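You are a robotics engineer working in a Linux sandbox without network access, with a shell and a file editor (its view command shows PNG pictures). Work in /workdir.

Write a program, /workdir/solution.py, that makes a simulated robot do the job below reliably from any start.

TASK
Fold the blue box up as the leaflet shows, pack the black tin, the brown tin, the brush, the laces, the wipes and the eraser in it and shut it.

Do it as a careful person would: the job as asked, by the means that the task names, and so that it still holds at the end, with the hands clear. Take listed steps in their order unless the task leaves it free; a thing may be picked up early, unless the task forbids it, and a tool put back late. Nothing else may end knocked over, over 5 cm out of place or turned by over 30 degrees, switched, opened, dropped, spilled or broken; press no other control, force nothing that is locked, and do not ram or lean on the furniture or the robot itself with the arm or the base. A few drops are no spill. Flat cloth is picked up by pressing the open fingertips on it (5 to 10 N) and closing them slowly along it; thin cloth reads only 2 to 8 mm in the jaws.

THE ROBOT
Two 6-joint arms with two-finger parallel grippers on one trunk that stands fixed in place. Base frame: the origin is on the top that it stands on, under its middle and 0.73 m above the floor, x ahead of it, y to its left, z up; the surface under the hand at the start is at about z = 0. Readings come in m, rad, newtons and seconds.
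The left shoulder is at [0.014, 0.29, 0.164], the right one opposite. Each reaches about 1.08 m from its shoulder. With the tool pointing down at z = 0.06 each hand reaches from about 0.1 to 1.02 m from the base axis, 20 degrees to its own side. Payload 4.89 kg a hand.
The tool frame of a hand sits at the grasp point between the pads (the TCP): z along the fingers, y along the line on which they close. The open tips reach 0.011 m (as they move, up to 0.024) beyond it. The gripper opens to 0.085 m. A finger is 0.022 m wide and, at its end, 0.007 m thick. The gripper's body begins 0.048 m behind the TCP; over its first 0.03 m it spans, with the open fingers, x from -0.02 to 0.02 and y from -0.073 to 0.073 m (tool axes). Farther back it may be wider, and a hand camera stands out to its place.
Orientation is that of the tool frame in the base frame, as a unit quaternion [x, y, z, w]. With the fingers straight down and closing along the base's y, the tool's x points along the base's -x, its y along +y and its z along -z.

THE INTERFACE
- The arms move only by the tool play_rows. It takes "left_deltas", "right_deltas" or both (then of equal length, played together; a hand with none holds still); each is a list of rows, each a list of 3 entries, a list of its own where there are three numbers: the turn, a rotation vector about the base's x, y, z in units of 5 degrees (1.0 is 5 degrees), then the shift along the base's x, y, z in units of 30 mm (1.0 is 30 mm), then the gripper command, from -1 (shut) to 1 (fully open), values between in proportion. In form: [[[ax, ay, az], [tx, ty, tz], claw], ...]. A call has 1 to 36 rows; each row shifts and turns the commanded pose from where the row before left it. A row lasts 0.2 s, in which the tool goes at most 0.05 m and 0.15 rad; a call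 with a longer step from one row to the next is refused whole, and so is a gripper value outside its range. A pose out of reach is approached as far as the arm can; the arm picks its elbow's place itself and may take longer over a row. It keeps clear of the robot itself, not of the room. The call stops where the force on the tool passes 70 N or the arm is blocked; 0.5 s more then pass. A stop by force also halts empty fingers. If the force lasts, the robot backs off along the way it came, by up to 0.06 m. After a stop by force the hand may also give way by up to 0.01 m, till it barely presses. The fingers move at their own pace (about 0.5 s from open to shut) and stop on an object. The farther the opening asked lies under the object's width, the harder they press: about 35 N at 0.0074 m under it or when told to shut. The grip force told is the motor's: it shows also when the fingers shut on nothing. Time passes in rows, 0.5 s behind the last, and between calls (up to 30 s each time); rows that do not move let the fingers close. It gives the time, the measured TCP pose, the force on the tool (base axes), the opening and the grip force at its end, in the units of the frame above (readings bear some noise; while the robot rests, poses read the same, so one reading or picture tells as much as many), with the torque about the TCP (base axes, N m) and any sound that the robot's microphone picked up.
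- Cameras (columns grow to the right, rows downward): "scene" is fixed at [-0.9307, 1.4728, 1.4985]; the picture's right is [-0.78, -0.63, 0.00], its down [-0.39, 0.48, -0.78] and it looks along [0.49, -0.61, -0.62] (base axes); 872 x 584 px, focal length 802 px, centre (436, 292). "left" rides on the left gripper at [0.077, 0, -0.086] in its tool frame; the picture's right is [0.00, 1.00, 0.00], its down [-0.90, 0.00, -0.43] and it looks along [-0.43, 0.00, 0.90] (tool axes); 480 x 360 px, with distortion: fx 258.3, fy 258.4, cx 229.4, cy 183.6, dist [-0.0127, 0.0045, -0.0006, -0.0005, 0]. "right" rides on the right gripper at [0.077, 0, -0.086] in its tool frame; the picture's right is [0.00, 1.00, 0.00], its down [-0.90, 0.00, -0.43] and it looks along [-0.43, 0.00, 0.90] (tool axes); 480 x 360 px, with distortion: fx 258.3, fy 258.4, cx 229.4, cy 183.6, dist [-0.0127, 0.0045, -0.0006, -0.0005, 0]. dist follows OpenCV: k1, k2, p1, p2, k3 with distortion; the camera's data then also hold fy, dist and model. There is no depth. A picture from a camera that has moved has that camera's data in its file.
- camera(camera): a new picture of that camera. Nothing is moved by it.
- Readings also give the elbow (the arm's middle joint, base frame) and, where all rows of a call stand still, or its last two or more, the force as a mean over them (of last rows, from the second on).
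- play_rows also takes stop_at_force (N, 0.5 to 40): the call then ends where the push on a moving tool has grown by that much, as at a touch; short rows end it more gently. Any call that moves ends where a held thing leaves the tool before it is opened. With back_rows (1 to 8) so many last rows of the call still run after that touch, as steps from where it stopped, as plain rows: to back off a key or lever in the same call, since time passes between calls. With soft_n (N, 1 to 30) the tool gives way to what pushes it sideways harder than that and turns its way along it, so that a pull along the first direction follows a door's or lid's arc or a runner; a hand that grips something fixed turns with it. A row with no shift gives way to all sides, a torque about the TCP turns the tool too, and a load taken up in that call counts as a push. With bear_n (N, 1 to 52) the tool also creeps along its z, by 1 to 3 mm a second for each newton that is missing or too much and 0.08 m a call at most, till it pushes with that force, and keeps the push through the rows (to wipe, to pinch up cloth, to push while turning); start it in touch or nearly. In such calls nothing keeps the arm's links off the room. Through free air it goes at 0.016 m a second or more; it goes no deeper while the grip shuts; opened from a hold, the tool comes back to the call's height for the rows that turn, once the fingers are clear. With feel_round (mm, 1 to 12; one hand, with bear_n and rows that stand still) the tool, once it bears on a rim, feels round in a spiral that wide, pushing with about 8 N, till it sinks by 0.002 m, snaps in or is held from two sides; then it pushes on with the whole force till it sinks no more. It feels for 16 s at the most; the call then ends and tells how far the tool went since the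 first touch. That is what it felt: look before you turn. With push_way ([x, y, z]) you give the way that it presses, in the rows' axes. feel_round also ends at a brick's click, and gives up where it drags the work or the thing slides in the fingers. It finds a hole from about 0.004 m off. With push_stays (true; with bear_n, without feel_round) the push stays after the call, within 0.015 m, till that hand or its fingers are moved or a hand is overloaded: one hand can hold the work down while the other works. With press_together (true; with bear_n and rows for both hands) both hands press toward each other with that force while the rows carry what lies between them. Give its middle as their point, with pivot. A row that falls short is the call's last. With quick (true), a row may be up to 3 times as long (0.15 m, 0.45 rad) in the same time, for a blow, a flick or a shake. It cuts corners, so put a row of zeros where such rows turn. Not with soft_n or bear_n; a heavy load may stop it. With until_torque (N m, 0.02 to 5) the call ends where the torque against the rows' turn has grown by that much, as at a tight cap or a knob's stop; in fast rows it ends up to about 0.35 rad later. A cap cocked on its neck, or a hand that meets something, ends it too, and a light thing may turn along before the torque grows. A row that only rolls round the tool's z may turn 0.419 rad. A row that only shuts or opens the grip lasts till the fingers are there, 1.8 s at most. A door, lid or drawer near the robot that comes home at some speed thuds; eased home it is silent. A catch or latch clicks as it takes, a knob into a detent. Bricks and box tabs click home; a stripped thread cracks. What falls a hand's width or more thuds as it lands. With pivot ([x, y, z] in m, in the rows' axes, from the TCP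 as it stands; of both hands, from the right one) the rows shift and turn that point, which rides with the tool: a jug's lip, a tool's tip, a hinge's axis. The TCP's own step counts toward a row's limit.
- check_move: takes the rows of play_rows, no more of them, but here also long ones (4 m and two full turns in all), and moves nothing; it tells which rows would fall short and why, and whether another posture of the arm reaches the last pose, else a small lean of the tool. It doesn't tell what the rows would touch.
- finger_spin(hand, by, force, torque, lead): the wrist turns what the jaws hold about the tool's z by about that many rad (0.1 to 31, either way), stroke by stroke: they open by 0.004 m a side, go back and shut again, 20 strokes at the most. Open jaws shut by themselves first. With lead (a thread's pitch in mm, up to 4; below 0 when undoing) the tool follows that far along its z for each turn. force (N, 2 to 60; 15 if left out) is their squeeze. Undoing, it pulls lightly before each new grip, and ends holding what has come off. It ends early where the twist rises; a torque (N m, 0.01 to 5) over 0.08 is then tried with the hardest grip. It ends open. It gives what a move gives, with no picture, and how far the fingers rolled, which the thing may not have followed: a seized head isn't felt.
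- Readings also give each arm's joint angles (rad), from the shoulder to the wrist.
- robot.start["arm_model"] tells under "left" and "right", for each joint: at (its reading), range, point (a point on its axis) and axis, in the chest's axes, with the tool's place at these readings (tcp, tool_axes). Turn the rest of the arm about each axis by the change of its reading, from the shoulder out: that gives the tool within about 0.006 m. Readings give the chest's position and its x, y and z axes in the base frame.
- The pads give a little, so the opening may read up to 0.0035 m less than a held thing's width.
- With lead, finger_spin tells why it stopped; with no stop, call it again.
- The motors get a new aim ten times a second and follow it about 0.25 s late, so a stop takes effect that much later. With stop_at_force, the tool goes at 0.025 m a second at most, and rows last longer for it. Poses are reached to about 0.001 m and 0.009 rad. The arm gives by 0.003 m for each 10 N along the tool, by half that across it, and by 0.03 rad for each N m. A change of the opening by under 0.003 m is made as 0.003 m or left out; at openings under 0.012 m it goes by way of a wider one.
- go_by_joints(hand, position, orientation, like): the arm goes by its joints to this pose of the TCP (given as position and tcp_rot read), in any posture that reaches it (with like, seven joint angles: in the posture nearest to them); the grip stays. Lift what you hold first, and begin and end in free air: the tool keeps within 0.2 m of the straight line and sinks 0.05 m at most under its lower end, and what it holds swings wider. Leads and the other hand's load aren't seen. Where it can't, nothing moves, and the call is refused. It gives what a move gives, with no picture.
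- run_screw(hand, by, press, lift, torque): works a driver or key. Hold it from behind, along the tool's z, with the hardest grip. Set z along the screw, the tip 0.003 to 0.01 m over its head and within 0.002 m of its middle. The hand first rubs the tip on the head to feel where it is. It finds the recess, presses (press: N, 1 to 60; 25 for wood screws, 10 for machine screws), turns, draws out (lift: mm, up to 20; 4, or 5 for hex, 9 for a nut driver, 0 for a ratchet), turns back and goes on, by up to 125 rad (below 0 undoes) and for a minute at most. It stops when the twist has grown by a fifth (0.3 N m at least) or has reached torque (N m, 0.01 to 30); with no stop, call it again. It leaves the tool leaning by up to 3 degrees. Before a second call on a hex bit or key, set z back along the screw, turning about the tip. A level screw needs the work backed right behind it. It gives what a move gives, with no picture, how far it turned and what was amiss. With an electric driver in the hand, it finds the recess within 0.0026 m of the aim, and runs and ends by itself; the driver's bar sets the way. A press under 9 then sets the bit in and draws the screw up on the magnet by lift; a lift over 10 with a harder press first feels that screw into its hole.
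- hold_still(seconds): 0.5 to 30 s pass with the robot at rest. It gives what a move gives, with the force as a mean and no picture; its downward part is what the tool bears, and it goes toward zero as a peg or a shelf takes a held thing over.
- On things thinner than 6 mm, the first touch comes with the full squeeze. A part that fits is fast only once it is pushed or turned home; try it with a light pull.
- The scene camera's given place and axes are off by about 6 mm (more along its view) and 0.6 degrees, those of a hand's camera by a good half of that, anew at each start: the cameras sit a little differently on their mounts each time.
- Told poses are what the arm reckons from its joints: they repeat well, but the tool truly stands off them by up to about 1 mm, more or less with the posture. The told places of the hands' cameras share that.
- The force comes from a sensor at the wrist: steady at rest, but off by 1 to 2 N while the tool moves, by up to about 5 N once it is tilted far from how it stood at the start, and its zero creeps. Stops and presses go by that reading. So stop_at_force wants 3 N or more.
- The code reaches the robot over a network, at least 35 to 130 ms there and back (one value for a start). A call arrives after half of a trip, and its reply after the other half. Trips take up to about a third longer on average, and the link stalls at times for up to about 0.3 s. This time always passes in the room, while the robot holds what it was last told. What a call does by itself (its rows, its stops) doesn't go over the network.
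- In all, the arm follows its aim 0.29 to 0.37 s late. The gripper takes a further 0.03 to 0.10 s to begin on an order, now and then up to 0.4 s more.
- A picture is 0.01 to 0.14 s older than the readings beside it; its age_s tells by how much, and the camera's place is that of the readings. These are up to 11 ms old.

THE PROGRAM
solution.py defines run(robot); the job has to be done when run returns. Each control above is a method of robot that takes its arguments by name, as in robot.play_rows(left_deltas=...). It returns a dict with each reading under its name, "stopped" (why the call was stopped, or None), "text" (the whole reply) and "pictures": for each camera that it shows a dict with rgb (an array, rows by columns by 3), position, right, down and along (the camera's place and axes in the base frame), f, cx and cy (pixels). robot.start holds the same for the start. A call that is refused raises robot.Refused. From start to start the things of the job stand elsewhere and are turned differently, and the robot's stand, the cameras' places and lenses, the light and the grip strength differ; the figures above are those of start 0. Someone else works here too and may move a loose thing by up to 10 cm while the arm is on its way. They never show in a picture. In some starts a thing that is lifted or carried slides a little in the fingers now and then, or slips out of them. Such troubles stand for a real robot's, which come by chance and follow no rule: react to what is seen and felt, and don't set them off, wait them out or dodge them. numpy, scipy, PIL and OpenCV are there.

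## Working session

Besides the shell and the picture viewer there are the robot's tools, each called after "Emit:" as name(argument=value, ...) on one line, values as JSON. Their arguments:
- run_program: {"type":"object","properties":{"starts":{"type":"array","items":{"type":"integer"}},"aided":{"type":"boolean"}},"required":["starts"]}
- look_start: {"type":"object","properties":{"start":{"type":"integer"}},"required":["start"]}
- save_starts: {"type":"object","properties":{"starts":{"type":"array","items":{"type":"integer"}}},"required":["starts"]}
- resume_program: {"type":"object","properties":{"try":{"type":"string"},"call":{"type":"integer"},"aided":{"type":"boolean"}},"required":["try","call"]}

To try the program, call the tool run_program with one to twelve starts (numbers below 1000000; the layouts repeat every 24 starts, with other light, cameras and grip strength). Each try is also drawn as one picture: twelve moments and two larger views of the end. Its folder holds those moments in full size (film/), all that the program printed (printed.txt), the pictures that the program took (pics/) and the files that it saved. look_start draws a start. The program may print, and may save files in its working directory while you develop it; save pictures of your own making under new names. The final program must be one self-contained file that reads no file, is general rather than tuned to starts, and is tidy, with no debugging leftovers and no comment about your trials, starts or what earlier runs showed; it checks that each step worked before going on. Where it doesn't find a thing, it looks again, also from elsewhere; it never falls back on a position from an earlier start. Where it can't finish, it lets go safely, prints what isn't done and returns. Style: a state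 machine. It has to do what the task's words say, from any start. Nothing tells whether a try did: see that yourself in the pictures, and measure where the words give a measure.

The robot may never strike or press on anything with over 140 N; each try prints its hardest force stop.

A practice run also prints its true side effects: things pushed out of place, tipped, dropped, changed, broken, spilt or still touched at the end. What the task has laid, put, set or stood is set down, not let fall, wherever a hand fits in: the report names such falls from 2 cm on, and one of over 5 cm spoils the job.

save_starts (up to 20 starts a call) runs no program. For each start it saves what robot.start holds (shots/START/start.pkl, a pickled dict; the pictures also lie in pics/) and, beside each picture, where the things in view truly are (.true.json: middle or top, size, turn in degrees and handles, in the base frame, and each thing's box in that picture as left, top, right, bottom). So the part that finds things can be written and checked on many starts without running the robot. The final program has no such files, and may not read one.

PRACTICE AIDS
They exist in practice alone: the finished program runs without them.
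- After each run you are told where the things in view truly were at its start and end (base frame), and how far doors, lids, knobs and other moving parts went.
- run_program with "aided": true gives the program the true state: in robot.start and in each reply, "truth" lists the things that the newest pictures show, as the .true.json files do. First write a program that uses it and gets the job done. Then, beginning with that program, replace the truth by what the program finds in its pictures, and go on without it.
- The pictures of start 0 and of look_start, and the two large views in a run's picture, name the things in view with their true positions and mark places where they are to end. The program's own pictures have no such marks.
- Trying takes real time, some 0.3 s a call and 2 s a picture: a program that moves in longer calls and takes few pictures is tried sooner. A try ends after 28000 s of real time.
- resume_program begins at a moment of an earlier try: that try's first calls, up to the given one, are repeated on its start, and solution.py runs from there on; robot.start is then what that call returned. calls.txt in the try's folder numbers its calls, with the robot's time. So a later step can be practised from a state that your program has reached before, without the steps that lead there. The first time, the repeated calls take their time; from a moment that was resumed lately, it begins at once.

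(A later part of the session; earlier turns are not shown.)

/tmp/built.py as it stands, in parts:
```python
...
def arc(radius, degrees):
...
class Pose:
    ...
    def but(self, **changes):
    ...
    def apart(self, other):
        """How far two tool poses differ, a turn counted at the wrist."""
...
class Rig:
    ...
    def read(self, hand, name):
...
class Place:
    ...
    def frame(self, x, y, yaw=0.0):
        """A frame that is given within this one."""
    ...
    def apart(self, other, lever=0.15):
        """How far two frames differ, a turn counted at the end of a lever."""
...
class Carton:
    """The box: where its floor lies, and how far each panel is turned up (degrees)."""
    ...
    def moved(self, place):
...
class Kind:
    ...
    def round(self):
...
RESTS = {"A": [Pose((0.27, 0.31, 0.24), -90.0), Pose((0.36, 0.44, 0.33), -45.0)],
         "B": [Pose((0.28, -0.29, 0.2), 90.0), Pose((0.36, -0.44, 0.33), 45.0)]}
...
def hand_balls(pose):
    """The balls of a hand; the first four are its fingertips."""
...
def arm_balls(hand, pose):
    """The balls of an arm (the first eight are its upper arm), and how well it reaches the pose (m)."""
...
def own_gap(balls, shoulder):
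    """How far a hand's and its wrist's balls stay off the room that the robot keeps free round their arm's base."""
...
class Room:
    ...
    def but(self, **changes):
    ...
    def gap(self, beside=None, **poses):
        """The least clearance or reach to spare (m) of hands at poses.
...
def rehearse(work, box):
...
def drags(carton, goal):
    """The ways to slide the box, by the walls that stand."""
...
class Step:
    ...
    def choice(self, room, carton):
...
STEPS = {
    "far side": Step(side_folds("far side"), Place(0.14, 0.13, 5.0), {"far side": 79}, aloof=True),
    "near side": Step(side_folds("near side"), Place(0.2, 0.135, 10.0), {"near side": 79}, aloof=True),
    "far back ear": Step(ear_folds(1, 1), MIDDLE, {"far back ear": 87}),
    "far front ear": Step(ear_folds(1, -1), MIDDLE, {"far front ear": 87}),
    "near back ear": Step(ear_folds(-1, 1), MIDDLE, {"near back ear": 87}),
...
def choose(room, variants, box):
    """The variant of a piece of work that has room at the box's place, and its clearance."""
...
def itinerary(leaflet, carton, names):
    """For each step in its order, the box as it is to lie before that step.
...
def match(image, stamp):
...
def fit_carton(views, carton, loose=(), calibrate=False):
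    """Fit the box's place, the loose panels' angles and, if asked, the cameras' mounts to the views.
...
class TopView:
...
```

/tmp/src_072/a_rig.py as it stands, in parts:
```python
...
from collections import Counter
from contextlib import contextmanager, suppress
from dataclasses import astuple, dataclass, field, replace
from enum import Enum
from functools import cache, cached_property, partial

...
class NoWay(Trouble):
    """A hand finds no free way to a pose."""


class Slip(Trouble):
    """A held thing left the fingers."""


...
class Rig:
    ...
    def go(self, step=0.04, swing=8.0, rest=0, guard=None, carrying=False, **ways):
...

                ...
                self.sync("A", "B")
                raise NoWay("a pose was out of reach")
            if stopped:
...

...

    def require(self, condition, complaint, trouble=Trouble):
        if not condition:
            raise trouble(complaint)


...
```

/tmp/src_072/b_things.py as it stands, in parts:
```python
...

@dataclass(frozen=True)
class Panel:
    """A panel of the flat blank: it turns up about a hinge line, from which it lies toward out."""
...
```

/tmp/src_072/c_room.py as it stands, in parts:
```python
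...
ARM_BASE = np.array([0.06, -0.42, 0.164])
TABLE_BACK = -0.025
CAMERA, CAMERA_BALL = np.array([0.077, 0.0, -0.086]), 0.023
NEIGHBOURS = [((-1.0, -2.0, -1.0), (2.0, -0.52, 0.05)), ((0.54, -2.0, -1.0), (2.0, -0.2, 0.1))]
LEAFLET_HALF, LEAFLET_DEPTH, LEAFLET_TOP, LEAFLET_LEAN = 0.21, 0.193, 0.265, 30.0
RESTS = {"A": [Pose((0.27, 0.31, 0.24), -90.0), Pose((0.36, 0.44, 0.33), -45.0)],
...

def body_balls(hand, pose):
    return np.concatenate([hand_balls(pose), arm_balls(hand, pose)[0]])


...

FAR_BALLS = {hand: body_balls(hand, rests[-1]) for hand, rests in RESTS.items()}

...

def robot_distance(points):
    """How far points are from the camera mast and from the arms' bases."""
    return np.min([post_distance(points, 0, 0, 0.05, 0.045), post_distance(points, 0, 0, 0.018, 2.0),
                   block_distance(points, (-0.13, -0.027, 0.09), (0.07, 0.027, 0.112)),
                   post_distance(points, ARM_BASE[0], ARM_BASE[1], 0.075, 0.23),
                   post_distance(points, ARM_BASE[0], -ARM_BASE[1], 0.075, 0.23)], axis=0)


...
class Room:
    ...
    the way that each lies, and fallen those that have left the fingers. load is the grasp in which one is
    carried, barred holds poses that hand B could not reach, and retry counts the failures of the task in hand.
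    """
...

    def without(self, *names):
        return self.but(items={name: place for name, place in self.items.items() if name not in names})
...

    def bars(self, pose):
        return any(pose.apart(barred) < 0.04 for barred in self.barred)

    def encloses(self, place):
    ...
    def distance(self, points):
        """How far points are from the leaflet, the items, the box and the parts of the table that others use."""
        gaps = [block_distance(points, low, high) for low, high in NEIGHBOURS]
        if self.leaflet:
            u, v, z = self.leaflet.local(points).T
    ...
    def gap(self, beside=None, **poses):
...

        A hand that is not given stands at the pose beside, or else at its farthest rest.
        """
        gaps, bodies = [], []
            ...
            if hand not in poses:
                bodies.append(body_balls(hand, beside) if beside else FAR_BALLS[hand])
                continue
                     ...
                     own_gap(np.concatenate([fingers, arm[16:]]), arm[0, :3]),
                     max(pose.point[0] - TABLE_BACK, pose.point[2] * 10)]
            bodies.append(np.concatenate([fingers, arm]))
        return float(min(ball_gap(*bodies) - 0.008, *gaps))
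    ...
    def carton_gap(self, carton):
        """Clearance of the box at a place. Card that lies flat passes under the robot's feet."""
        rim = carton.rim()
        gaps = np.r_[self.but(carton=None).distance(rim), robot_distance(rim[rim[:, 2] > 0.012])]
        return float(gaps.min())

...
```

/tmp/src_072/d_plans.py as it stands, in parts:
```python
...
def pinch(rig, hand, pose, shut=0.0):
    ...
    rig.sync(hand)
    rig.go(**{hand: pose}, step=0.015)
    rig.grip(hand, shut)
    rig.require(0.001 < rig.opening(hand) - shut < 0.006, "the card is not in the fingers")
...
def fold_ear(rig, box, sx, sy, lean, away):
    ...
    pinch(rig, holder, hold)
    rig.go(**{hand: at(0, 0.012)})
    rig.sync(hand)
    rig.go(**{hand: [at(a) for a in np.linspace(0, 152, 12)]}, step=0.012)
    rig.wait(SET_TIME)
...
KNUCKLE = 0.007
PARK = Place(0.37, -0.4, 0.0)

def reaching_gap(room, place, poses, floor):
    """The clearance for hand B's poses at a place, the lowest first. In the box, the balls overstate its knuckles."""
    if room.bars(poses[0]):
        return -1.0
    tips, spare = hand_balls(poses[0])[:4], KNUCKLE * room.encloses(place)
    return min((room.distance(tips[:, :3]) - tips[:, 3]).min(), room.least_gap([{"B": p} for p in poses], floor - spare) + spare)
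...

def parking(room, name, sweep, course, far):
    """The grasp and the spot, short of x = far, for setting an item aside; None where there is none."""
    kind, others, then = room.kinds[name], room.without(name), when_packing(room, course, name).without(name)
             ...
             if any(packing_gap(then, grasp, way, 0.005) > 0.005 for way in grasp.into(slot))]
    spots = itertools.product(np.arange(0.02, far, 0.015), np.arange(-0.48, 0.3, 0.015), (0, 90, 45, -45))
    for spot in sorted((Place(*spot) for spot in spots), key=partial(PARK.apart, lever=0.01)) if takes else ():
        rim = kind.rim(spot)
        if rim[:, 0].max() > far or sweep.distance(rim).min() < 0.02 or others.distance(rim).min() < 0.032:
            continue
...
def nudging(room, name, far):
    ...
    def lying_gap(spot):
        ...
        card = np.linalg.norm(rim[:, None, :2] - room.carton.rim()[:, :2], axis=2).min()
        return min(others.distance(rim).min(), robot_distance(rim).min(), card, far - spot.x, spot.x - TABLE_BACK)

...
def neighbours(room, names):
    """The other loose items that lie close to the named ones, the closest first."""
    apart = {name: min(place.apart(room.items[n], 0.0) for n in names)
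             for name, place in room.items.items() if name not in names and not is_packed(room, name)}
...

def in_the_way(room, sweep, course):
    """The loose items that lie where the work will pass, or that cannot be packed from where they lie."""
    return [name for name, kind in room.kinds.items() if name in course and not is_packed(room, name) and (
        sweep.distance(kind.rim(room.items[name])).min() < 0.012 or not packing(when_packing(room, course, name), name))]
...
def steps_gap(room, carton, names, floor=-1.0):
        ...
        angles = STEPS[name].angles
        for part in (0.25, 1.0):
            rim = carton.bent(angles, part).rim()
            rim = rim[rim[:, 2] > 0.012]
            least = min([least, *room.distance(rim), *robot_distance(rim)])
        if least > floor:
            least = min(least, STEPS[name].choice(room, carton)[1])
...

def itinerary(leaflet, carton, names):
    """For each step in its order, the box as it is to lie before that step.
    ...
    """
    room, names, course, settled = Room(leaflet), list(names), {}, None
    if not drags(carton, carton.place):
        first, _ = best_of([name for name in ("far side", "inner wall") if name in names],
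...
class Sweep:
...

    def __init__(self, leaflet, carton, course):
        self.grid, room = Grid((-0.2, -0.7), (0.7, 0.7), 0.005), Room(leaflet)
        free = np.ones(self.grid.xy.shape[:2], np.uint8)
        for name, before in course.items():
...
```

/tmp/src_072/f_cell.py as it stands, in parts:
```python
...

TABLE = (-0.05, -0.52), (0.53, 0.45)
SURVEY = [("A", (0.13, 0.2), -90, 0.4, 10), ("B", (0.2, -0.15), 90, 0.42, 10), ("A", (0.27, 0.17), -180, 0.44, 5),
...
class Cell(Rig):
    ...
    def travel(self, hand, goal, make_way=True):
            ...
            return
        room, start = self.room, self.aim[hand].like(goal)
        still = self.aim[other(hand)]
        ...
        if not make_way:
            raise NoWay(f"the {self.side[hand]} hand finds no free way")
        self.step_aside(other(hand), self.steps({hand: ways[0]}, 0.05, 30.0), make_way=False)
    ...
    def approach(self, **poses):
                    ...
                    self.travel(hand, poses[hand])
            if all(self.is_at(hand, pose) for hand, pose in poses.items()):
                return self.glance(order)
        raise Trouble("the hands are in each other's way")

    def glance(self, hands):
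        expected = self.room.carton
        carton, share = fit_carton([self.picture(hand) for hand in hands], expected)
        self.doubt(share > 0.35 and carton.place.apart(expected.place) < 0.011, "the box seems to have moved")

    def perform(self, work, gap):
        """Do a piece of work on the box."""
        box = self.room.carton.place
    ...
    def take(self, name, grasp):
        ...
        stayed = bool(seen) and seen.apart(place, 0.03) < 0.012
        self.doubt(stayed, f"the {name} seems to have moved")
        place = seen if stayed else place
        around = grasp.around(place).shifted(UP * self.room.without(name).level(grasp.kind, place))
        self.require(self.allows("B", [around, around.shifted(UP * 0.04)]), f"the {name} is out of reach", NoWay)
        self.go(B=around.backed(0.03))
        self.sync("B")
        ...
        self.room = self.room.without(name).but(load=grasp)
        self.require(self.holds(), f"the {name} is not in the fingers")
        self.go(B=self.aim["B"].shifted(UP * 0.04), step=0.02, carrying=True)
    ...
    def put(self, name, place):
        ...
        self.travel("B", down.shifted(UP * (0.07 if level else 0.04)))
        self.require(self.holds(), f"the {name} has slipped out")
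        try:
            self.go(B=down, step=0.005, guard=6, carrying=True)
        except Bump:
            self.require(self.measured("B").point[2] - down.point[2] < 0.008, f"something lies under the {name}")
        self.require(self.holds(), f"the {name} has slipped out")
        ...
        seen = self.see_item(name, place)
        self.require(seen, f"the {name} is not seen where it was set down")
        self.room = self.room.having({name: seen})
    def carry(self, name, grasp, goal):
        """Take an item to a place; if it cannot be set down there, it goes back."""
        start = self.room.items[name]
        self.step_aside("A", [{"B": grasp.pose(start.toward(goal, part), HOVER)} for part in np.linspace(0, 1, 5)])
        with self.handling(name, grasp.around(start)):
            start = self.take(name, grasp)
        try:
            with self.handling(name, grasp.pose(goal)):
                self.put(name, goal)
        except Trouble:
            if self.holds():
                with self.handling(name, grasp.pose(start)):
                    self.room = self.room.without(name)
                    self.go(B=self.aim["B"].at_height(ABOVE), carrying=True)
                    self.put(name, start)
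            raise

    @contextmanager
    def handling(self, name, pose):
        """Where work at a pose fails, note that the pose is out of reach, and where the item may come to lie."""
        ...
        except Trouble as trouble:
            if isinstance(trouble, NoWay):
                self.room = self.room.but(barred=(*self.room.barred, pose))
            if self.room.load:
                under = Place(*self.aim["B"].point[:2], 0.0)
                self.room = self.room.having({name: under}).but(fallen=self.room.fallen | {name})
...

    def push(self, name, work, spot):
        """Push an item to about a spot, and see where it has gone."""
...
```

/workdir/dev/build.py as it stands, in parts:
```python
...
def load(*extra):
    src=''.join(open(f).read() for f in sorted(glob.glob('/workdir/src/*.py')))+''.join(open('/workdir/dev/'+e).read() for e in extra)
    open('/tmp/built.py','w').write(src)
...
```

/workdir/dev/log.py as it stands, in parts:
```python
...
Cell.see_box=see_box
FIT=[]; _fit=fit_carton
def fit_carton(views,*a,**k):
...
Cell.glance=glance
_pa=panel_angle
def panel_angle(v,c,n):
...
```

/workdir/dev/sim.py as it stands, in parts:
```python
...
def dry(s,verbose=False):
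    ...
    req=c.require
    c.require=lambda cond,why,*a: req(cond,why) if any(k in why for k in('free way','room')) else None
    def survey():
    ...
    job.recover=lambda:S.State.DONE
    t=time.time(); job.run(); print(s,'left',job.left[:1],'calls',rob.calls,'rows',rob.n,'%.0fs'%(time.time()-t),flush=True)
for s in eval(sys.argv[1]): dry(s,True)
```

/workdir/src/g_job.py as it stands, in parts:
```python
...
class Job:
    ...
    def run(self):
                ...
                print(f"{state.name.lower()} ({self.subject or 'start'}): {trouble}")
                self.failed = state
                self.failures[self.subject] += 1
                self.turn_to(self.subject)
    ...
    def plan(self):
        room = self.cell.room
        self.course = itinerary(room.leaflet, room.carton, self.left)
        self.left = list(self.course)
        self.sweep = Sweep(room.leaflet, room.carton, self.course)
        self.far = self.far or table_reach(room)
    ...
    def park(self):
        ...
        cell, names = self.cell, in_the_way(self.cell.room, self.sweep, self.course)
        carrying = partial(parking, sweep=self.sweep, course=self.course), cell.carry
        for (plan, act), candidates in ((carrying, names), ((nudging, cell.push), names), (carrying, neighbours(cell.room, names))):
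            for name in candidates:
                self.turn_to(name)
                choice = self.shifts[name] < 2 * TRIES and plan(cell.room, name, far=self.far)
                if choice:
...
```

```bash
cd /workdir && python - <<'E'
import re,glob,numpy as np,collections
G=collections.defaultdict(list)
for f in glob.glob('/workdir/runs/072_*/trace.txt'):
    for l in open(f):
        if l[0]=='[': st=l.split('] ')[1].strip()
        m=re.match(r'\s+glance apart (\S+) share (\S+)',l)
        if m: G[st if st[:4]=='fold' else 'slide'].append((float(m[1]),float(m[2])))
for k,v in G.items(): v=np.array(v); print('%-22s'%k,len(v),'apart max %.1f'%v[:,0].max(),'share',np.sort(v[:,1])[:4],'med %.2f'%np.median(v[:,1]))
E
cat > /tmp/v6.py <<'E'
import sys; sys.path.insert(0,'/tmp'); from w4 import *
for run,n in(('072_start0',141),('072_start14',126)):
    d,room=load(run,n); c=S.itinerary(room.leaflet,room.carton,d['left']); goal=c[d['left'][0]].place
    w,g=S.choose(room.but(carton=None),S.drags(room.carton,goal),room.carton.place); p=S.rehearse(w,room.carton.place)[0]['B']; print(p,g)
    for rest in S.RESTS['A']:
        arm=S.arm_balls('A',rest)[0]; b=np.concatenate([S.hand_balls(p),S.arm_balls('B',p)[0][16:]])
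        print('  gap',round(room.gap(rest,B=p),3),'own',round(S.own_gap(b,arm[0,:3]),3),np.round(arm[0],3))
E
python /tmp/v6.py; grep -m1 -B3 "would meet" runs/072_start0/trace.txt | cut -c1-120 | head -3;  grep -h "would fall short" runs/072_*/trace.txt | sed 's/.*(row [0-9]*: //; s/;.*//' | sort | uniq -c; grep -c "would fall short" runs/072_*/trace.txt | tr '\n' ' '
```

```text
fold far side          12 apart max 1.7 share [0.83 0.89 0.89 0.9 ] med 0.97
slide                  43 apart max 5.6 share [0.35 0.45 0.5  0.5 ] med 0.81
fold near side         12 apart max 8.6 share [0.36 0.36 0.45 0.49] med 0.54
fold far back ear      12 apart max 3.3 share [0.8  0.82 0.83 0.85] med 0.87
fold far front ear     12 apart max 1.5 share [0.75 0.81 0.86 0.88] med 0.92
fold near back ear     18 apart max 2.4 share [0.89 0.9  0.91 0.91] med 0.94
fold near front ear    11 apart max 1.4 share [0.73 0.76 0.77 0.8 ] med 0.87
fold inner wall        11 apart max 1.8 share [0.83 0.84 0.85 0.85] med 0.86
fold front wall        11 apart max 1.5 share [0.65 0.69 0.71 0.71] med 0.72
fold tabs              11 apart max 4.7 share [0.67 0.68 0.69 0.7 ] med 0.73
fold far wing          11 apart max 2.7 share [0.77 0.82 0.84 0.85] med 0.90
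fold near wing         11 apart max 1.8 share [0.74 0.83 0.84 0.93] med 0.96
fold flap              11 apart max 4.1 share [0.76 0.77 0.77 0.8 ] med 0.86
fold lid               11 apart max 3.4 share [0.78 0.78 0.85 0.85] med 0.90
Pose(point=array([0.2299, 0.2276, 0.0993]), yaw=87.02324246044778, lean=array([ 7.9892, -0.4154,  0.    ]), width=0.04, offset=(0.0, 0.0)) 0.012274341031065294
  gap -0.034 own 0.025 [0.075 0.29  0.164 0.06 ]
  gap 0.019 own -0.005 [0.126 0.307 0.164 0.06 ]
Pose(point=array([0.2167, 0.2116, 0.0993]), yaw=80.24947250304444, lean=array([ 7.8844, -1.3549,  0.    ]), width=0.04, offset=(0.0, 0.0)) 0.014270309200233238
  gap -0.011 own 0.02 [0.075 0.29  0.164 0.06 ]
  gap 0.021 own -0.003 [0.126 0.307 0.164 0.06 ]
    look 110,234,-3.0 err(0.8 -0.2 0.0) | -3.0 0 RBE:-0.9 RFE:-0.9 RS:79.4
    angle far side 82.0
[141 t274] slide near side
      8 joint 6 at its end (1 is at the shoulder)
    144 the arm would meet the other arm
      1 the arm would meet the robot's body
runs/072_start0/trace.txt:72 runs/072_start1/trace.txt:0 runs/072_start11/trace.txt:0 runs/072_start12/trace.txt:0 runs/072_start13/trace.txt:0 runs/072_start14/trace.txt:72 runs/072_start16/trace.txt:0 runs/072_start18/trace.txt:0 runs/072_start21/trace.txt:9 runs/072_start5/trace.txt:0 runs/072_start7/trace.txt:0 runs/072_start8/trace.txt:0 
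```

```bash
cd /workdir && cat > /tmp/v7.py <<'E'
import sys,time; sys.path.insert(0,'/workdir/dev')
import build,logs,numpy as np,collections
S=build.load('dbg.py'); rng=np.random.default_rng(int(sys.argv[2])); R=collections.defaultdict(list); t=time.time()
for pat in sys.argv[1].split():
  for run,i,e,vs,exp,tr in logs.entries(S,pat,'glance'):
    def old(x):
        c,sh=S.fit_carton(vs,x); return sh>.35 and c.place.apart(x.place)<.011
    def new(x): return S.locate_carton(vs,[x]).apart(x.place)
    d=rng.uniform(.02,.1); a=rng.choice([0,90,180,270,rng.uniform(0,360)]); m=exp.moved(exp.place.frame(*S.arc(d,a),rng.choice([0,rng.uniform(-20,20)])))
    R[e['subject'] if len(vs)>1 else 'slide'].append((old(exp),new(exp)*1e3,old(m),new(m)*1e3))
for k,v in R.items():
    v=np.array(v,float); print('%-16s'%k,len(v),'old: false %d missed %d'%((1-v[:,0]).sum(),v[:,2].sum()),'new: worst',np.sort(v[:,1])[-2:].round(1),'least moved',np.sort(v[:,3])[:2].round(1))
print(time.time()-t)
E
(OMP_NUM_THREADS=1 python /tmp/v7.py "072_start1 072_start0 072_start5 072_start7 072_start12" 1 > /tmp/s1.txt & OMP_NUM_THREADS=1 python /tmp/v7.py "072_start8 072_start11 072_start13 072_start14 072_start21" 2 > /tmp/s2.txt; wait); cat /tmp/s1.txt /tmp/s2.txt
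```

```text
far side         5 old: false 0 missed 0 new: worst [1.3 1.7] least moved [47.5 61.5]
near side        5 old: false 0 missed 0 new: worst [4.5 7.4] least moved [55.2 60.6]
slide            17 old: false 0 missed 3 new: worst [5.6 6.1] least moved [ 5.8 26.4]
far back ear     5 old: false 0 missed 0 new: worst [1.1 1.5] least moved [31.5 31.8]
far front ear    5 old: false 0 missed 1 new: worst [1.1 1.3] least moved [31.6 35.8]
near back ear    11 old: false 0 missed 0 new: worst [1.9 1.9] least moved [24.4 41.7]
near front ear   4 old: false 0 missed 0 new: worst [0.7 1.4] least moved [28.2 62.6]
inner wall       4 old: false 0 missed 0 new: worst [0.9 1.6] least moved [50.2 86.3]
front wall       4 old: false 0 missed 0 new: worst [1.  1.2] least moved [23.2 28.8]
tabs             4 old: false 0 missed 0 new: worst [3.4 5.1] least moved [41.1 45.5]
far wing         4 old: false 0 missed 0 new: worst [2.4 2.7] least moved [47.4 55. ]
near wing        4 old: false 0 missed 0 new: worst [0.9 1.8] least moved [21.3 36. ]
flap             4 old: false 0 missed 0 new: worst [2.1 4.1] least moved [42.  49.6]
lid              4 old: false 0 missed 0 new: worst [1.2 1.9] least moved [76.8 80.7]
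79.03329753875732
far side         5 old: false 0 missed 0 new: worst [0.9 1. ] least moved [73.3 84.4]
slide            19 old: false 0 missed 3 new: worst [ 5.9 17. ] least moved [ 4.1 36.2]
near side        5 old: false 0 missed 0 new: worst [8.4 8.7] least moved [25.1 45.1]
far back ear     5 old: false 0 missed 0 new: worst [1.5 2.3] least moved [30.1 53.1]
far front ear    5 old: false 0 missed 0 new: worst [0.8 1.7] least moved [21.  47.3]
near back ear    5 old: false 0 missed 0 new: worst [1.2 1.8] least moved [33.6 45. ]
near front ear   5 old: false 0 missed 1 new: worst [1.  1.2] least moved [29.8 39. ]
inner wall       5 old: false 0 missed 0 new: worst [1.4 1.8] least moved [27.8 59.9]
front wall       5 old: false 0 missed 0 new: worst [1.2 1.6] least moved [67.1 68.9]
tabs             5 old: false 0 missed 0 new: worst [3.1 4. ] least moved [65.9 74.6]
far wing         5 old: false 0 missed 0 new: worst [1.4 2.4] least moved [32.6 40.3]
near wing        5 old: false 0 missed 0 new: worst [1.1 1.5] least moved [75.4 86.3]
flap             5 old: false 0 missed 0 new: worst [1.6 1.8] least moved [61.4 73.4]
lid              5 old: false 0 missed 0 new: worst [1.  1.4] least moved [21.1 23.6]
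81.89772605895996
```

```bash
cd /workdir && cat > /tmp/ed4.py <<'E'
import sys; sys.path.insert(0,'/workdir/dev')
from ed import sub,between
A,B,C,D,E_,F,G=['/workdir/src/'+n for n in('a_rig.py','b_things.py','c_room.py','d_plans.py','e_sight.py','f_cell.py','g_job.py')]
sub(A,('''    """A hand finds no free way to a pose."""
''','''    """A hand finds no free way to a pose."""

    def __init__(self, complaint, **poses):
        super().__init__(complaint)
        self.poses = poses
'''),
('raise NoWay("a pose was out of reach")','raise NoWay("a pose was out of reach", **{hand: self.aim[hand] for hand in ways})'),
('''    def require(self, condition, complaint, trouble=Trouble):
        if not condition:
            raise trouble(complaint)''','''    def require(self, condition, complaint):
        if not condition:
            raise Trouble(complaint)'''))
sub(C,('NEIGHBOURS = [((-1.0, -2.0, -1.0), (2.0, -0.52, 0.05)), ((0.54, -2.0, -1.0), (2.0, -0.2, 0.1))]\n',''),
('TABLE_BACK = -0.025','TABLE_BACK, TABLE_SIDE = -0.025, -0.48'),
('''        """How far points are from the leaflet, the items, the box and the parts of the table that others use."""
        gaps = [block_distance(points, low, high) for low, high in NEIGHBOURS]
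''','''        """How far points are from the leaflet, the items and the box."""
        gaps = [np.full(len(points), 1.0)]
'''),
('''    def bars(self, pose):
        return any(pose.apart(barred) < 0.04 for barred in self.barred)
''','''    def bars(self, hand, pose):
        return any(pose.apart(barred) < 0.04 for owner, barred in self.barred if owner == hand)
'''),
('barred holds poses that hand B could not reach,','barred holds hands and poses that they could not reach,'),
('''def body_balls(hand, pose):
    return np.concatenate([hand_balls(pose), arm_balls(hand, pose)[0]])
''','''def body_balls(fingers, arm):
    """The balls that the other arm has to keep off: those of a hand and its arm, and a wide one at the shoulder."""
    return np.concatenate([fingers, arm, [(*arm[0, :3], 0.095)]])
'''),
('FAR_BALLS = {hand: body_balls(hand, rests[-1]) for hand, rests in RESTS.items()}','''@lru_cache(maxsize=8)
def resting_balls(hand, pose):
    return body_balls(hand_balls(pose), arm_balls(hand, pose)[0])'''),
('bodies.append(body_balls(hand, beside) if beside else FAR_BALLS[hand])','bodies.append(resting_balls(hand, beside or RESTS[hand][-1]))'),
('''                     max(pose.point[0] - TABLE_BACK, pose.point[2] * 10)]
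            bodies.append(np.concatenate([fingers, arm]))''','''                     max(pose.point[0] - TABLE_BACK, pose.point[2] * 10), 0.001 if self.bars(hand, pose) else 1.0]
            bodies.append(body_balls(fingers, arm))'''),
('''        A hand that is not given stands at the pose beside, or else at its farthest rest.
''','''        A hand that is not given stands at the pose beside, or else at its farthest rest. A barred pose is a last resort.
'''),
('''        """Clearance of the box at a place. Card that lies flat passes under the robot's feet."""
        rim = carton.rim()
        gaps = np.r_[self.but(carton=None).distance(rim), robot_distance(rim[rim[:, 2] > 0.012])]
        return float(gaps.min())''','''        """Clearance of the box. Card that lies flat passes under the robot's feet; raised card keeps well off them."""
        rim = carton.rim()
        raised = rim[rim[:, 2] > 0.012]
        return float(np.r_[self.but(carton=None).distance(rim), robot_distance(raised, 0.11)].min())'''),
('''def robot_distance(points):
    """How far points are from the camera mast and from the arms' bases."""''','''def robot_distance(points, foot=0.075):
    """How far points are from the camera mast and from the arms' bases, whose radius is foot."""'''),
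('ARM_BASE[1], 0.075, 0.23),\n','ARM_BASE[1], foot, 0.23),\n'),('-ARM_BASE[1], 0.075, 0.23)]','-ARM_BASE[1], foot, 0.23)]'))
sub(A,('from functools import cache, cached_property, partial','from functools import cache, cached_property, lru_cache, partial'),
('@dataclass(frozen=True)\nclass Pose:','@dataclass(frozen=True, eq=False)\nclass Pose:'))
sub(D,('''    rig.go(**{hand: pose}, step=0.015)
    rig.grip(hand, shut)''','''    rig.go(**{hand: pose}, step=0.015, guard=20)
    rig.grip(hand, shut)'''),
('''    rig.go(**{hand: at(0, 0.012)})
    rig.sync(hand)
    rig.go(**{hand: [at(a) for a in np.linspace(0, 152, 12)]}, step=0.012)''','''    for start in (0, -20, -40):
        rig.go(**{hand: at(start, 0.012).at_height(0.065)})
        with suppress(Bump):
            rig.go(**{hand: at(start, 0.012)}, step=0.015, guard=12)
            break
    else:
        raise Trouble("the fingers do not get behind the ear")
    rig.sync(hand)
    rig.go(**{hand: [at(a) for a in np.linspace(start, 152, 12)]}, step=0.012)'''),
('''    if room.bars(poses[0]):
        return -1.0
''',''),
('PARK = Place(0.37, -0.4, 0.0)','PARK = Place(0.35, -0.36, 0.0)'),
('np.arange(-0.48, 0.3, 0.015)','np.arange(TABLE_SIDE, 0.3, 0.015)'),
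('''        if rim[:, 0].max() > far or sweep.distance(rim).min() < 0.02 or others.distance(rim).min() < 0.032:''',
'''        if table_gap(rim, far) < 0 or sweep.distance(rim).min() < 0.02 or others.distance(rim).min() < 0.032:'''),
('''def parking(room''','''def table_gap(points, far):
    """How far points stay within the part of the table that is the job's, which reaches ahead to x = far."""
    return -block_distance(points, (TABLE_BACK - 0.03, TABLE_SIDE, -1.0), (far, 1.0, 1.0)).max()


def parking(room'''),
('card, far - spot.x, spot.x - TABLE_BACK)','card, table_gap(rim, far + 0.03))'),
('''        for part in (0.25, 1.0):
            rim = carton.bent(angles, part).rim()
            rim = rim[rim[:, 2] > 0.012]
            least = min([least, *room.distance(rim), *robot_distance(rim)])
''','''        for part in (0.25, 1.0, 1.6):
            rim = carton.bent(angles, part).rim()
            rim = rim[rim[:, 2] > 0.012]
            least = min([least, *room.distance(rim), *robot_distance(rim, WIDE_FOOT)])
'''),
('''def itinerary(leaflet, carton, names):''','''def itinerary(room, names):'''),
('''    room, names, course, settled = Room(leaflet), list(names), {}, None
''','''    room, carton, names, course, settled = room.bare(), room.carton, list(names), {}, None
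'''),
('''    def __init__(self, leaflet, carton, course):
        self.grid, room = Grid((-0.2, -0.7), (0.7, 0.7), 0.005), Room(leaflet)
''','''    def __init__(self, room, course):
        self.grid, room, carton = Grid((-0.2, -0.7), (0.7, 0.7), 0.005), room.bare(), room.carton
'''))
sub(C,('robot_distance(raised, 0.11)','robot_distance(raised, WIDE_FOOT)'),('TABLE_BACK, TABLE_SIDE','FOOT, WIDE_FOOT = 0.075, 0.11\nTABLE_BACK, TABLE_SIDE'),('foot=0.075','foot=FOOT'),
('''    def without(self, *names):''','''    def bare(self):
        return Room(self.leaflet, barred=self.barred)

    def without(self, *names):'''))
sub(F,('TABLE = (-0.05, -0.52), (0.53, 0.45)','TABLE = (-0.05, -0.58), (0.56, 0.45)'),
('room, start = self.room, self.aim[hand].like(goal)','room, start = self.room.but(barred=()), self.aim[hand].like(goal)'),
('''raise NoWay(f"the {self.side[hand]} hand finds no free way")''','''raise NoWay(f"the {self.side[hand]} hand finds no free way", **{hand: goal})'''),
('''            if all(self.is_at(hand, pose) for hand, pose in poses.items()):
                return self.glance(order)
        raise Trouble("the hands are in each other's way")''','''            missed = {hand: pose for hand, pose in poses.items() if not self.is_at(hand, pose)}
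            if not missed:
                return self.glance(order)
        raise NoWay("the hands are in each other's way", **missed)'''),
(between(F,'        expected = self.room.carton\n','\n    def perform'),'''        seen = locate_carton([self.picture(hand) for hand in hands], [self.room.carton])
        self.doubt(seen.apart(self.room.carton.place) < 0.011, "the box seems to have moved")
'''),
('f"the {name} seems to have moved"','"it seems to have moved"'),
('''        self.require(self.allows("B", [around, around.shifted(UP * 0.04)]), f"the {name} is out of reach", NoWay)
''','''        if not self.allows("B", [around, around.shifted(UP * 0.04)]):
            raise NoWay("it is out of reach", B=around)
'''),
('f"the {name} is not in the fingers"','"it is not in the fingers"'),
('''        self.require(self.holds(), f"the {name} has slipped out")
        try:''','''        self.require(self.holds(), "it has slipped out")
        try:'''),
('f"the {name} has slipped out"','"it has slipped out"'),
('f"something lies under the {name}"','"something lies under it"'),
('f"the {name} is not seen where it was set down"','"it is not seen where it was set down"'),
(between(F,'        with self.handling(name, grasp.around(start)):','    def push('),'''        try:
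            start = self.take(name, grasp)
            self.put(name, goal)
        except Trouble:
            if self.holds():
                with suppress(Trouble):
                    self.go(B=self.aim["B"].at_height(ABOVE), carrying=True)
                    self.put(name, start)
            if self.room.load:
                under = Place(*self.aim["B"].point[:2], 0.0)
                self.room = self.room.having({name: under}).but(fallen=self.room.fallen | {name})
            raise

'''),
('''"""Take an item to a place; if it cannot be set down there, it goes back."""''','''"""Take an item to a place. If it cannot be set down there it goes back; if it is lost, it lies about under the hand."""'''))
sub(A,('from contextlib import contextmanager, suppress','from contextlib import suppress'))
sub(G,('''        self.course = itinerary(room.leaflet, room.carton, self.left)''','''        self.course = itinerary(room, self.left)'''),('Sweep(room.leaflet, room.carton, self.course)','Sweep(room, self.course)'),
('''                self.failed = state
''','''                if isinstance(trouble, NoWay):
                    self.cell.room = self.cell.room.but(barred=(*self.cell.room.barred, *trouble.poses.items()))
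                self.failed = state
'''))
L='/workdir/dev/log.py'
sub(L,(between(L,'FIT=[]; _fit','_pa=panel_angle'),'''FIT=[]; _loc=locate_carton
def locate_carton(views,*a,**k):
    r=_loc(views,*a,**k); FIT[:]=[(r,views)]; return r
_gl=Cell.glance
def glance(self,hands):
    try: _gl(self,hands)
    finally:
        keep('glance',self,FIT[-1][1],self.room.carton); tr('    glance apart %.1f'%(FIT[-1][0].apart(self.room.carton.place)*1e3))
Cell.glance=glance
'''))
sub('/workdir/dev/sim.py',("t=time.time(); job.run(); print(s,","P=[]; pf=c.perform\n    def perform(w,g):\n        P.append('%s%s%.0f'%(w.func.__name__[:1] if w.func.__name__!='drag_box' else 'D',w.keywords.get('hand',''),g*1e3)); return pf(w,g)\n    c.perform=perform\n    t=time.time(); job.run(); print(s,' '.join(P),dict(job.shifts) and sum(job.shifts.values()),"))
E
python /tmp/ed4.py
(OMP_NUM_THREADS=1 python dev/sim.py "range(0,12)" > /tmp/s1.txt 2>&1 & OMP_NUM_THREADS=1 python dev/sim.py "range(12,24)" > /tmp/s2.txt 2>&1; wait); cat /tmp/s1.txt /tmp/s2.txt | grep -v "^The box"
```

```text
Still running in the background as job /tmp/bash_jobs.1000/ff24991d6ff2 (pid 10375).
```

```bash
cat /tmp/s1.txt /tmp/s2.txt | grep -v "^The box" | cut -c1-220; ps aux | grep sim.py | head -3
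```

```text
0 fB18 DA50 fA16 DB63 f31 f31 f10 f13 fB27 r24 l11 DB67 fB10 fA17 DB67 fA14 s18 5 left [] calls 437 rows 3422 54s
1 fB27 fA24 DB63 f31 f31 f10 f13 fB23 r24 l11 DB67 fB10 fA17 DB34 fA14 s18 2 left [] calls 394 rows 3096 26s
2 fB17 DB31 fB24 DB21 fA16 DB21 f29 f28 f10 f13 r24 l11 DB33 fB10 fA17 DB63 fA14 s18 5 left [] calls 450 rows 3613 46s
3 fB17 DB21 fA16 DB13 f28 f18 f10 f13 fB27 r24 l11 DB29 fB10 fA17 DB67 fA14 s18 5 left [] calls 437 rows 3476 31s
4 fB13 DA38 fA16 DB44 f31 f31 f10 f13 fB27 r24 l11 DB67 fB10 fA17 DB67 fA14 s18 5 left [] calls 436 rows 3447 30s
5 fB27 DB33 fA16 DB63 f31 f31 f10 f13 fB27 r24 l11 DB67 fB10 fA17 DB63 fA14 s18 4 left [] calls 426 rows 3366 19s
12 fB16 DA63 fA16 DB63 f31 f31 f10 f13 fB24 r24 l11 DB67 fB10 fA17 DB67 fA14 s18 5 left [] calls 439 rows 3539 30s
13 fB22 DA38 fA16 DB42 f31 f31 f10 f13 fB27 r24 l11 DB50 fB10 fA17 DB40 fA14 s18 5 left [] calls 435 rows 3459 39s
14 fB11 DA37 fA16 DB37 f31 f31 f10 f13 fB27 r24 l11 DB67 fB10 fA17 DB67 fA14 s18 4 left [] calls 429 rows 3397 36s
15 n10 fB11 DB27 fB22 DB38 fA16 DB38 f31 f31 f10 f13 r24 l11 DB52 fB10 fA17 DB67 fA14 s18 6 left [] calls 455 rows 3627 37s
16 fB22 DB34 fA16 DB44 f31 f31 f10 f13 fB27 r24 l11 DB54 fB10 fA17 DB55 fA14 s18 4 left [] calls 430 rows 3426 30s
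17 fB23 DB40 fA16 DB63 f31 f27 f10 f13 fB27 r24 l11 DB61 fB10 fA17 DB34 fA14 s18 4 left [] calls 426 rows 3309 22s
18 n10 fA19 fB17 DB63 f31 f31 f10 f13 fB27 r24 l11 DB67 fB10 fA17 DB67 fA14 s18 4 left [] calls 407 rows 3175 18s
19 n10 fB1 DB31 fB24 DB57 fA16 DB47 f31 f31 f10 f13 r24 l11 DB55 fB10 fA17 DB67 fA14 s18 7 left [] calls 464 rows 3759 27s
20 fB14 DB28 fB27 DB63 fA16 DB63 f31 f31 f10 f13 r24 l11 DB67 fB10 fA17 DB67 fA14 s18 6 left [] calls 459 rows 3588 29s
21 fB27 DB48 fA16 DB63 f31 f31 f10 f13 fB27 r24 l11 DB67 fB10 fA17 DB67 fA14 s18 3 left [] calls 416 rows 3319 22s
22 fB17 DB30 fA16 DB27 f20 f20 f10 f13 fB27 r24 l10 DB37 fB10 fA17 DB38 fA14 s18 3 left [] calls 415 rows 3238 22s
23 fB20 DA44 fA16 DB63 f31 f31 f10 f13 fB27 r24 l11 DB67 fB10 fA17 DB62 fA14 s18 4 left [] calls 427 rows 3372 25s
agent    10537  0.0  0.0   4320  2696 ?        S    16:25   0:00 grep sim.py
```

```bash
cd /workdir && kill -- -$(cat /tmp/bash_jobs.1000/ff24991d6ff2/pid); cat > /tmp/v8.py <<'E'
import sys,time; sys.path.insert(0,'/workdir/dev')
import build,data,numpy as np
S=build.load('dbg.py')
for s in (6,19,15,2,10):
    r=data.R(data.survey(s)[1]); room=S.Room(S.trueleaflet(r),S.Carton(S.truebox(r)),S.trueitems(r)); b=room.bare(); c=room.carton
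    print(s,c.place)
    for n in('far side','inner wall'):
        o=[]
        for part in(.25,1,1.6):
            rim=c.bent(S.STEPS[n].angles,part).rim(); rim=rim[rim[:,2]>.012]; o+=[(round(b.distance(rim).min(),3),round(S.robot_distance(rim,.11).min(),3),round(S.robot_distance(rim).min(),3))]
        w,g=S.STEPS[n].choice(b,c)
        print('  ',n,[tuple(map(float,k)) for k in o],round(g,3),w and S.why(b,S.rehearse(w,c.place)))
E
timeout 300 python /tmp/v8.py
```

```text
6 Place(x=0.156, y=np.float64(0.175), yaw=-1.0)
   far side [(0.029, 0.155, 0.19), (0.067, 0.124, 0.159), (0.081, 0.098, 0.133)] 0.009 (0.0089, 'B', 'room1', 6, 24)
   inner wall [(0.129, 0.005, 0.005), (0.107, 0.002, 0.002), (0.104, 0.01, 0.01)] 0.015 (0.0146, 'A', 'guard', 2, 24)
19 Place(x=0.071, y=np.float64(0.211), yaw=28.0)
   far side [(0.125, -0.037, -0.002), (0.152, -0.058, -0.023), (0.169, -0.063, -0.028)] 0.014 (0.0136, 'AB', '(37, 21)', 19, 24)
   inner wall [(0.133, 0.024, 0.024), (0.148, 0.009, 0.009), (0.159, 0.01, 0.01)] 0.001 (0.001, 'AB', '(41, 21)', 19, 24)
15 Place(x=0.206, y=np.float64(0.27), yaw=-4.0)
   far side [(0.011, 0.191, 0.226), (0.05, 0.157, 0.192), (0.063, 0.123, 0.158)] -0.015 (-0.0146, 'A', 'room1', 6, 24)
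   inner wall [(0.077, 0.073, 0.073), (0.073, 0.09, 0.09), (0.072, 0.112, 0.112)] 0.011 (0.0112, 'A', 'guard', 2, 24)
2 Place(x=0.181, y=np.float64(0.17), yaw=0.0)
   far side [(0.021, 0.177, 0.212), (0.061, 0.145, 0.18), (0.073, 0.12, 0.155)] -0.012 (-0.0124, 'B', 'room1', 6, 24)
   inner wall [(0.093, 0.034, 0.034), (0.073, 0.029, 0.029), (0.071, 0.032, 0.032)] 0.017 (0.0171, 'A', 'guard', 2, 24)
10 Place(x=0.161, y=np.float64(0.227), yaw=-23.0)
   far side [(0.043, 0.185, 0.185), (0.074, 0.15, 0.15), (0.088, 0.129, 0.129)] 0.009 (0.0087, 'AB', '(41, 40)', 19, 24)
   inner wall [(0.224, 0.023, 0.023), (0.206, 0.047, 0.047), (0.202, 0.079, 0.079)] 0.014 (0.0144, 'A', 'guard', 2, 24)
```

```bash
cd /workdir && sed -i 's/\[(\*arm\[0, :3\], 0.095)\]/[(*arm[0, :3], 0.085)]/' src/c_room.py && cat > /tmp/v9.py <<'E'
import sys,time,faulthandler; sys.argv=['x','[]']; exec(open('/workdir/dev/sim.py').read())
faulthandler.dump_traceback_later(150,exit=True)
for fn in('parking','nudging'):
    def w(f,fn):
        def g(room,name,**k):
            t=time.time(); r=f(room,name,**k); print(fn,name,np.round(room.items[name].xy,3),r and np.round(S.astuple(r[1]),3),'%.1fs'%(time.time()-t),flush=True); return r
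        return g
    setattr(S,fn,w(getattr(S,fn),fn))
dry(6,True)
E
python /tmp/v9.py 2>&1 | head -40 | cut -c1-150
```

```text
parking black tin [ 0.035 -0.136] [ 0.35 -0.36  0.  ] 0.3s
parking brush [ 0.126 -0.299] None 0.2s
parking laces [ 0.365 -0.105] [ 0.35  -0.435  0.   ] 0.2s
parking brush [ 0.126 -0.299] None 0.2s
parking wipes [ 0.175 -0.162] [ 0.35 -0.27  0.  ] 0.3s
parking brush [ 0.126 -0.299] None 0.1s
parking eraser [ 0.269 -0.21 ] [ 0.425 -0.36  90.   ] 0.2s
parking brush [ 0.126 -0.299] None 0.1s
nudging brush [ 0.126 -0.299] None 1.2s
parking brown tin [ 0.24 -0.32] [ 0.26 -0.36  0.  ] 0.4s
parking brush [ 0.126 -0.299] None 0.1s
nudging brush [ 0.126 -0.299] None 1.2s
parking brown tin [ 0.26 -0.36] [ 0.26 -0.36  0.  ] 0.4s
parking brush [ 0.126 -0.299] None 0.1s
nudging brush [ 0.126 -0.299] None 1.2s
parking brown tin [ 0.26 -0.36] [ 0.26 -0.36  0.  ] 0.4s
parking brush [ 0.126 -0.299] None 0.1s
nudging brush [ 0.126 -0.299] None 1.2s
parking brown tin [ 0.26 -0.36] [ 0.26 -0.36  0.  ] 0.4s
parking brush [ 0.126 -0.299] None 0.1s
nudging brush [ 0.126 -0.299] None 1.2s
parking brown tin [ 0.26 -0.36] [ 0.26 -0.36  0.  ] 0.4s
parking brush [ 0.126 -0.299] None 0.1s
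nudging brush [ 0.126 -0.299] None 1.2s
parking brown tin [ 0.26 -0.36] [ 0.26 -0.36  0.  ] 0.4s
parking brush [ 0.126 -0.299] None 0.1s
nudging brush [ 0.126 -0.299] None 1.2s
parking brown tin [ 0.26 -0.36] [ 0.26 -0.36  0.  ] 0.4s
parking brush [ 0.126 -0.299] None 0.1s
nudging brush [ 0.126 -0.299] None 1.2s
parking brown tin [ 0.26 -0.36] [ 0.26 -0.36  0.  ] 0.4s
parking brush [ 0.126 -0.299] None 0.1s
nudging brush [ 0.126 -0.299] None 1.2s
parking brown tin [ 0.26 -0.36] [ 0.26 -0.36  0.  ] 0.4s
parking brush [ 0.126 -0.299] None 0.1s
nudging brush [ 0.126 -0.299] None 1.2s
parking brown tin [ 0.26 -0.36] [ 0.26 -0.36  0.  ] 0.3s
parking brush [ 0.126 -0.299] None 0.1s
nudging brush [ 0.126 -0.299] None 1.1s
parking brown tin [ 0.26 -0.36] [ 0.26 -0.36  0.  ] 0.3s
```

```bash
cd /workdir && cat > /tmp/ed5.py <<'E'
import sys; sys.path.insert(0,'/workdir/dev')
from ed import sub,between
A,B,C,D,E_,F,G=['/workdir/src/'+n for n in('a_rig.py','b_things.py','c_room.py','d_plans.py','e_sight.py','f_cell.py','g_job.py')]
sub(D,('PARK = Place(0.35, -0.36, 0.0)','PARK = Place(0.37, -0.37, 0.0)\nCLOSE = 0.16'),
('''def parking(room, name, sweep, course, far):
    """The grasp and the spot, short of x = far, for setting an item aside; None where there is none."""''','''def parking(room, name, far, sweep, course, crowded=()):
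    """The grasp and the spot for setting an item aside, not close to the crowded items; None where there is none."""'''),
('''    for spot in sorted((Place(*spot) for spot in spots), key=partial(PARK.apart, lever=0.01)) if takes else ():
''','''    spots = [spot for spot in itertools.starmap(Place, spots) if takes and not is_close(room, spot, crowded)]
    for spot in sorted(spots, key=partial(PARK.apart, lever=0.01)):
'''),
('''def parking(room''','''def is_close(room, place, names):
    return any(place.apart(room.items[name], 0.0) < CLOSE for name in names)


def parking(room'''),
(between(D,'    apart = {name: min(place.apart','\n\ndef in_the_way'),'''    close = [name for name, place in room.items.items()
             if name not in names and not is_packed(room, name) and is_close(room, place, names)]
    return sorted(close, key=lambda name: room.items[name].apart(room.items[names[0]], 0.0))
'''))
sub(G,(between(G,"        carrying = partial(parking","            for name in candidates"),'''        aside = partial(parking, sweep=self.sweep, course=self.course)
        for plan, act, candidates in ((aside, cell.carry, names), (nudging, cell.push, names),
                                      (partial(aside, crowded=names), cell.carry, neighbours(cell.room, names))):
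'''),('plan(cell.room, name, far=self.far)','plan(cell.room, name, self.far)'))
sub('/workdir/dev/sim.py',("('free way','room')","('free way','room','no way')"))
E
python /tmp/ed5.py; sed -i 's/def g(room,name,\*\*k)/def g(room,name,*a,**k)/; s/r=f(room,name,\*\*k)/r=f(room,name,*a,**k)/' /tmp/v9.py; python /tmp/v9.py 2>&1 | head -30 | cut -c1-150
```

```text
parking black tin [ 0.035 -0.136] [ 0.365 -0.375  0.   ] 0.6s
parking brush [ 0.126 -0.299] None 0.2s
parking laces [ 0.365 -0.105] [ 0.365 -0.3    0.   ] 0.2s
parking brush [ 0.126 -0.299] None 0.2s
parking wipes [ 0.175 -0.162] [ 0.365 -0.225  0.   ] 0.9s
parking brush [ 0.126 -0.299] None 0.1s
parking eraser [ 0.269 -0.21 ] [ 0.365 -0.45   0.   ] 0.2s
parking brush [ 0.126 -0.299] None 0.1s
nudging brush [ 0.126 -0.299] None 1.3s
parking brown tin [ 0.24 -0.32] [ 0.275 -0.375  0.   ] 0.4s
parking brush [ 0.126 -0.299] None 0.1s
nudging brush [ 0.126 -0.299] [  0.192  -0.323 -20.   ] 0.3s
parking brush [ 0.192 -0.323] [ 0.26 -0.45  0.  ] 0.2s
The box is folded, packed and shut.
6 n10 fB9 DB17 fA16 DB17 f25 f28 f10 f13 fB27 r24 l11 DB39 fB10 fA17 DB67 fA14 s18 7 left [] calls 451 rows 3483 32s
```

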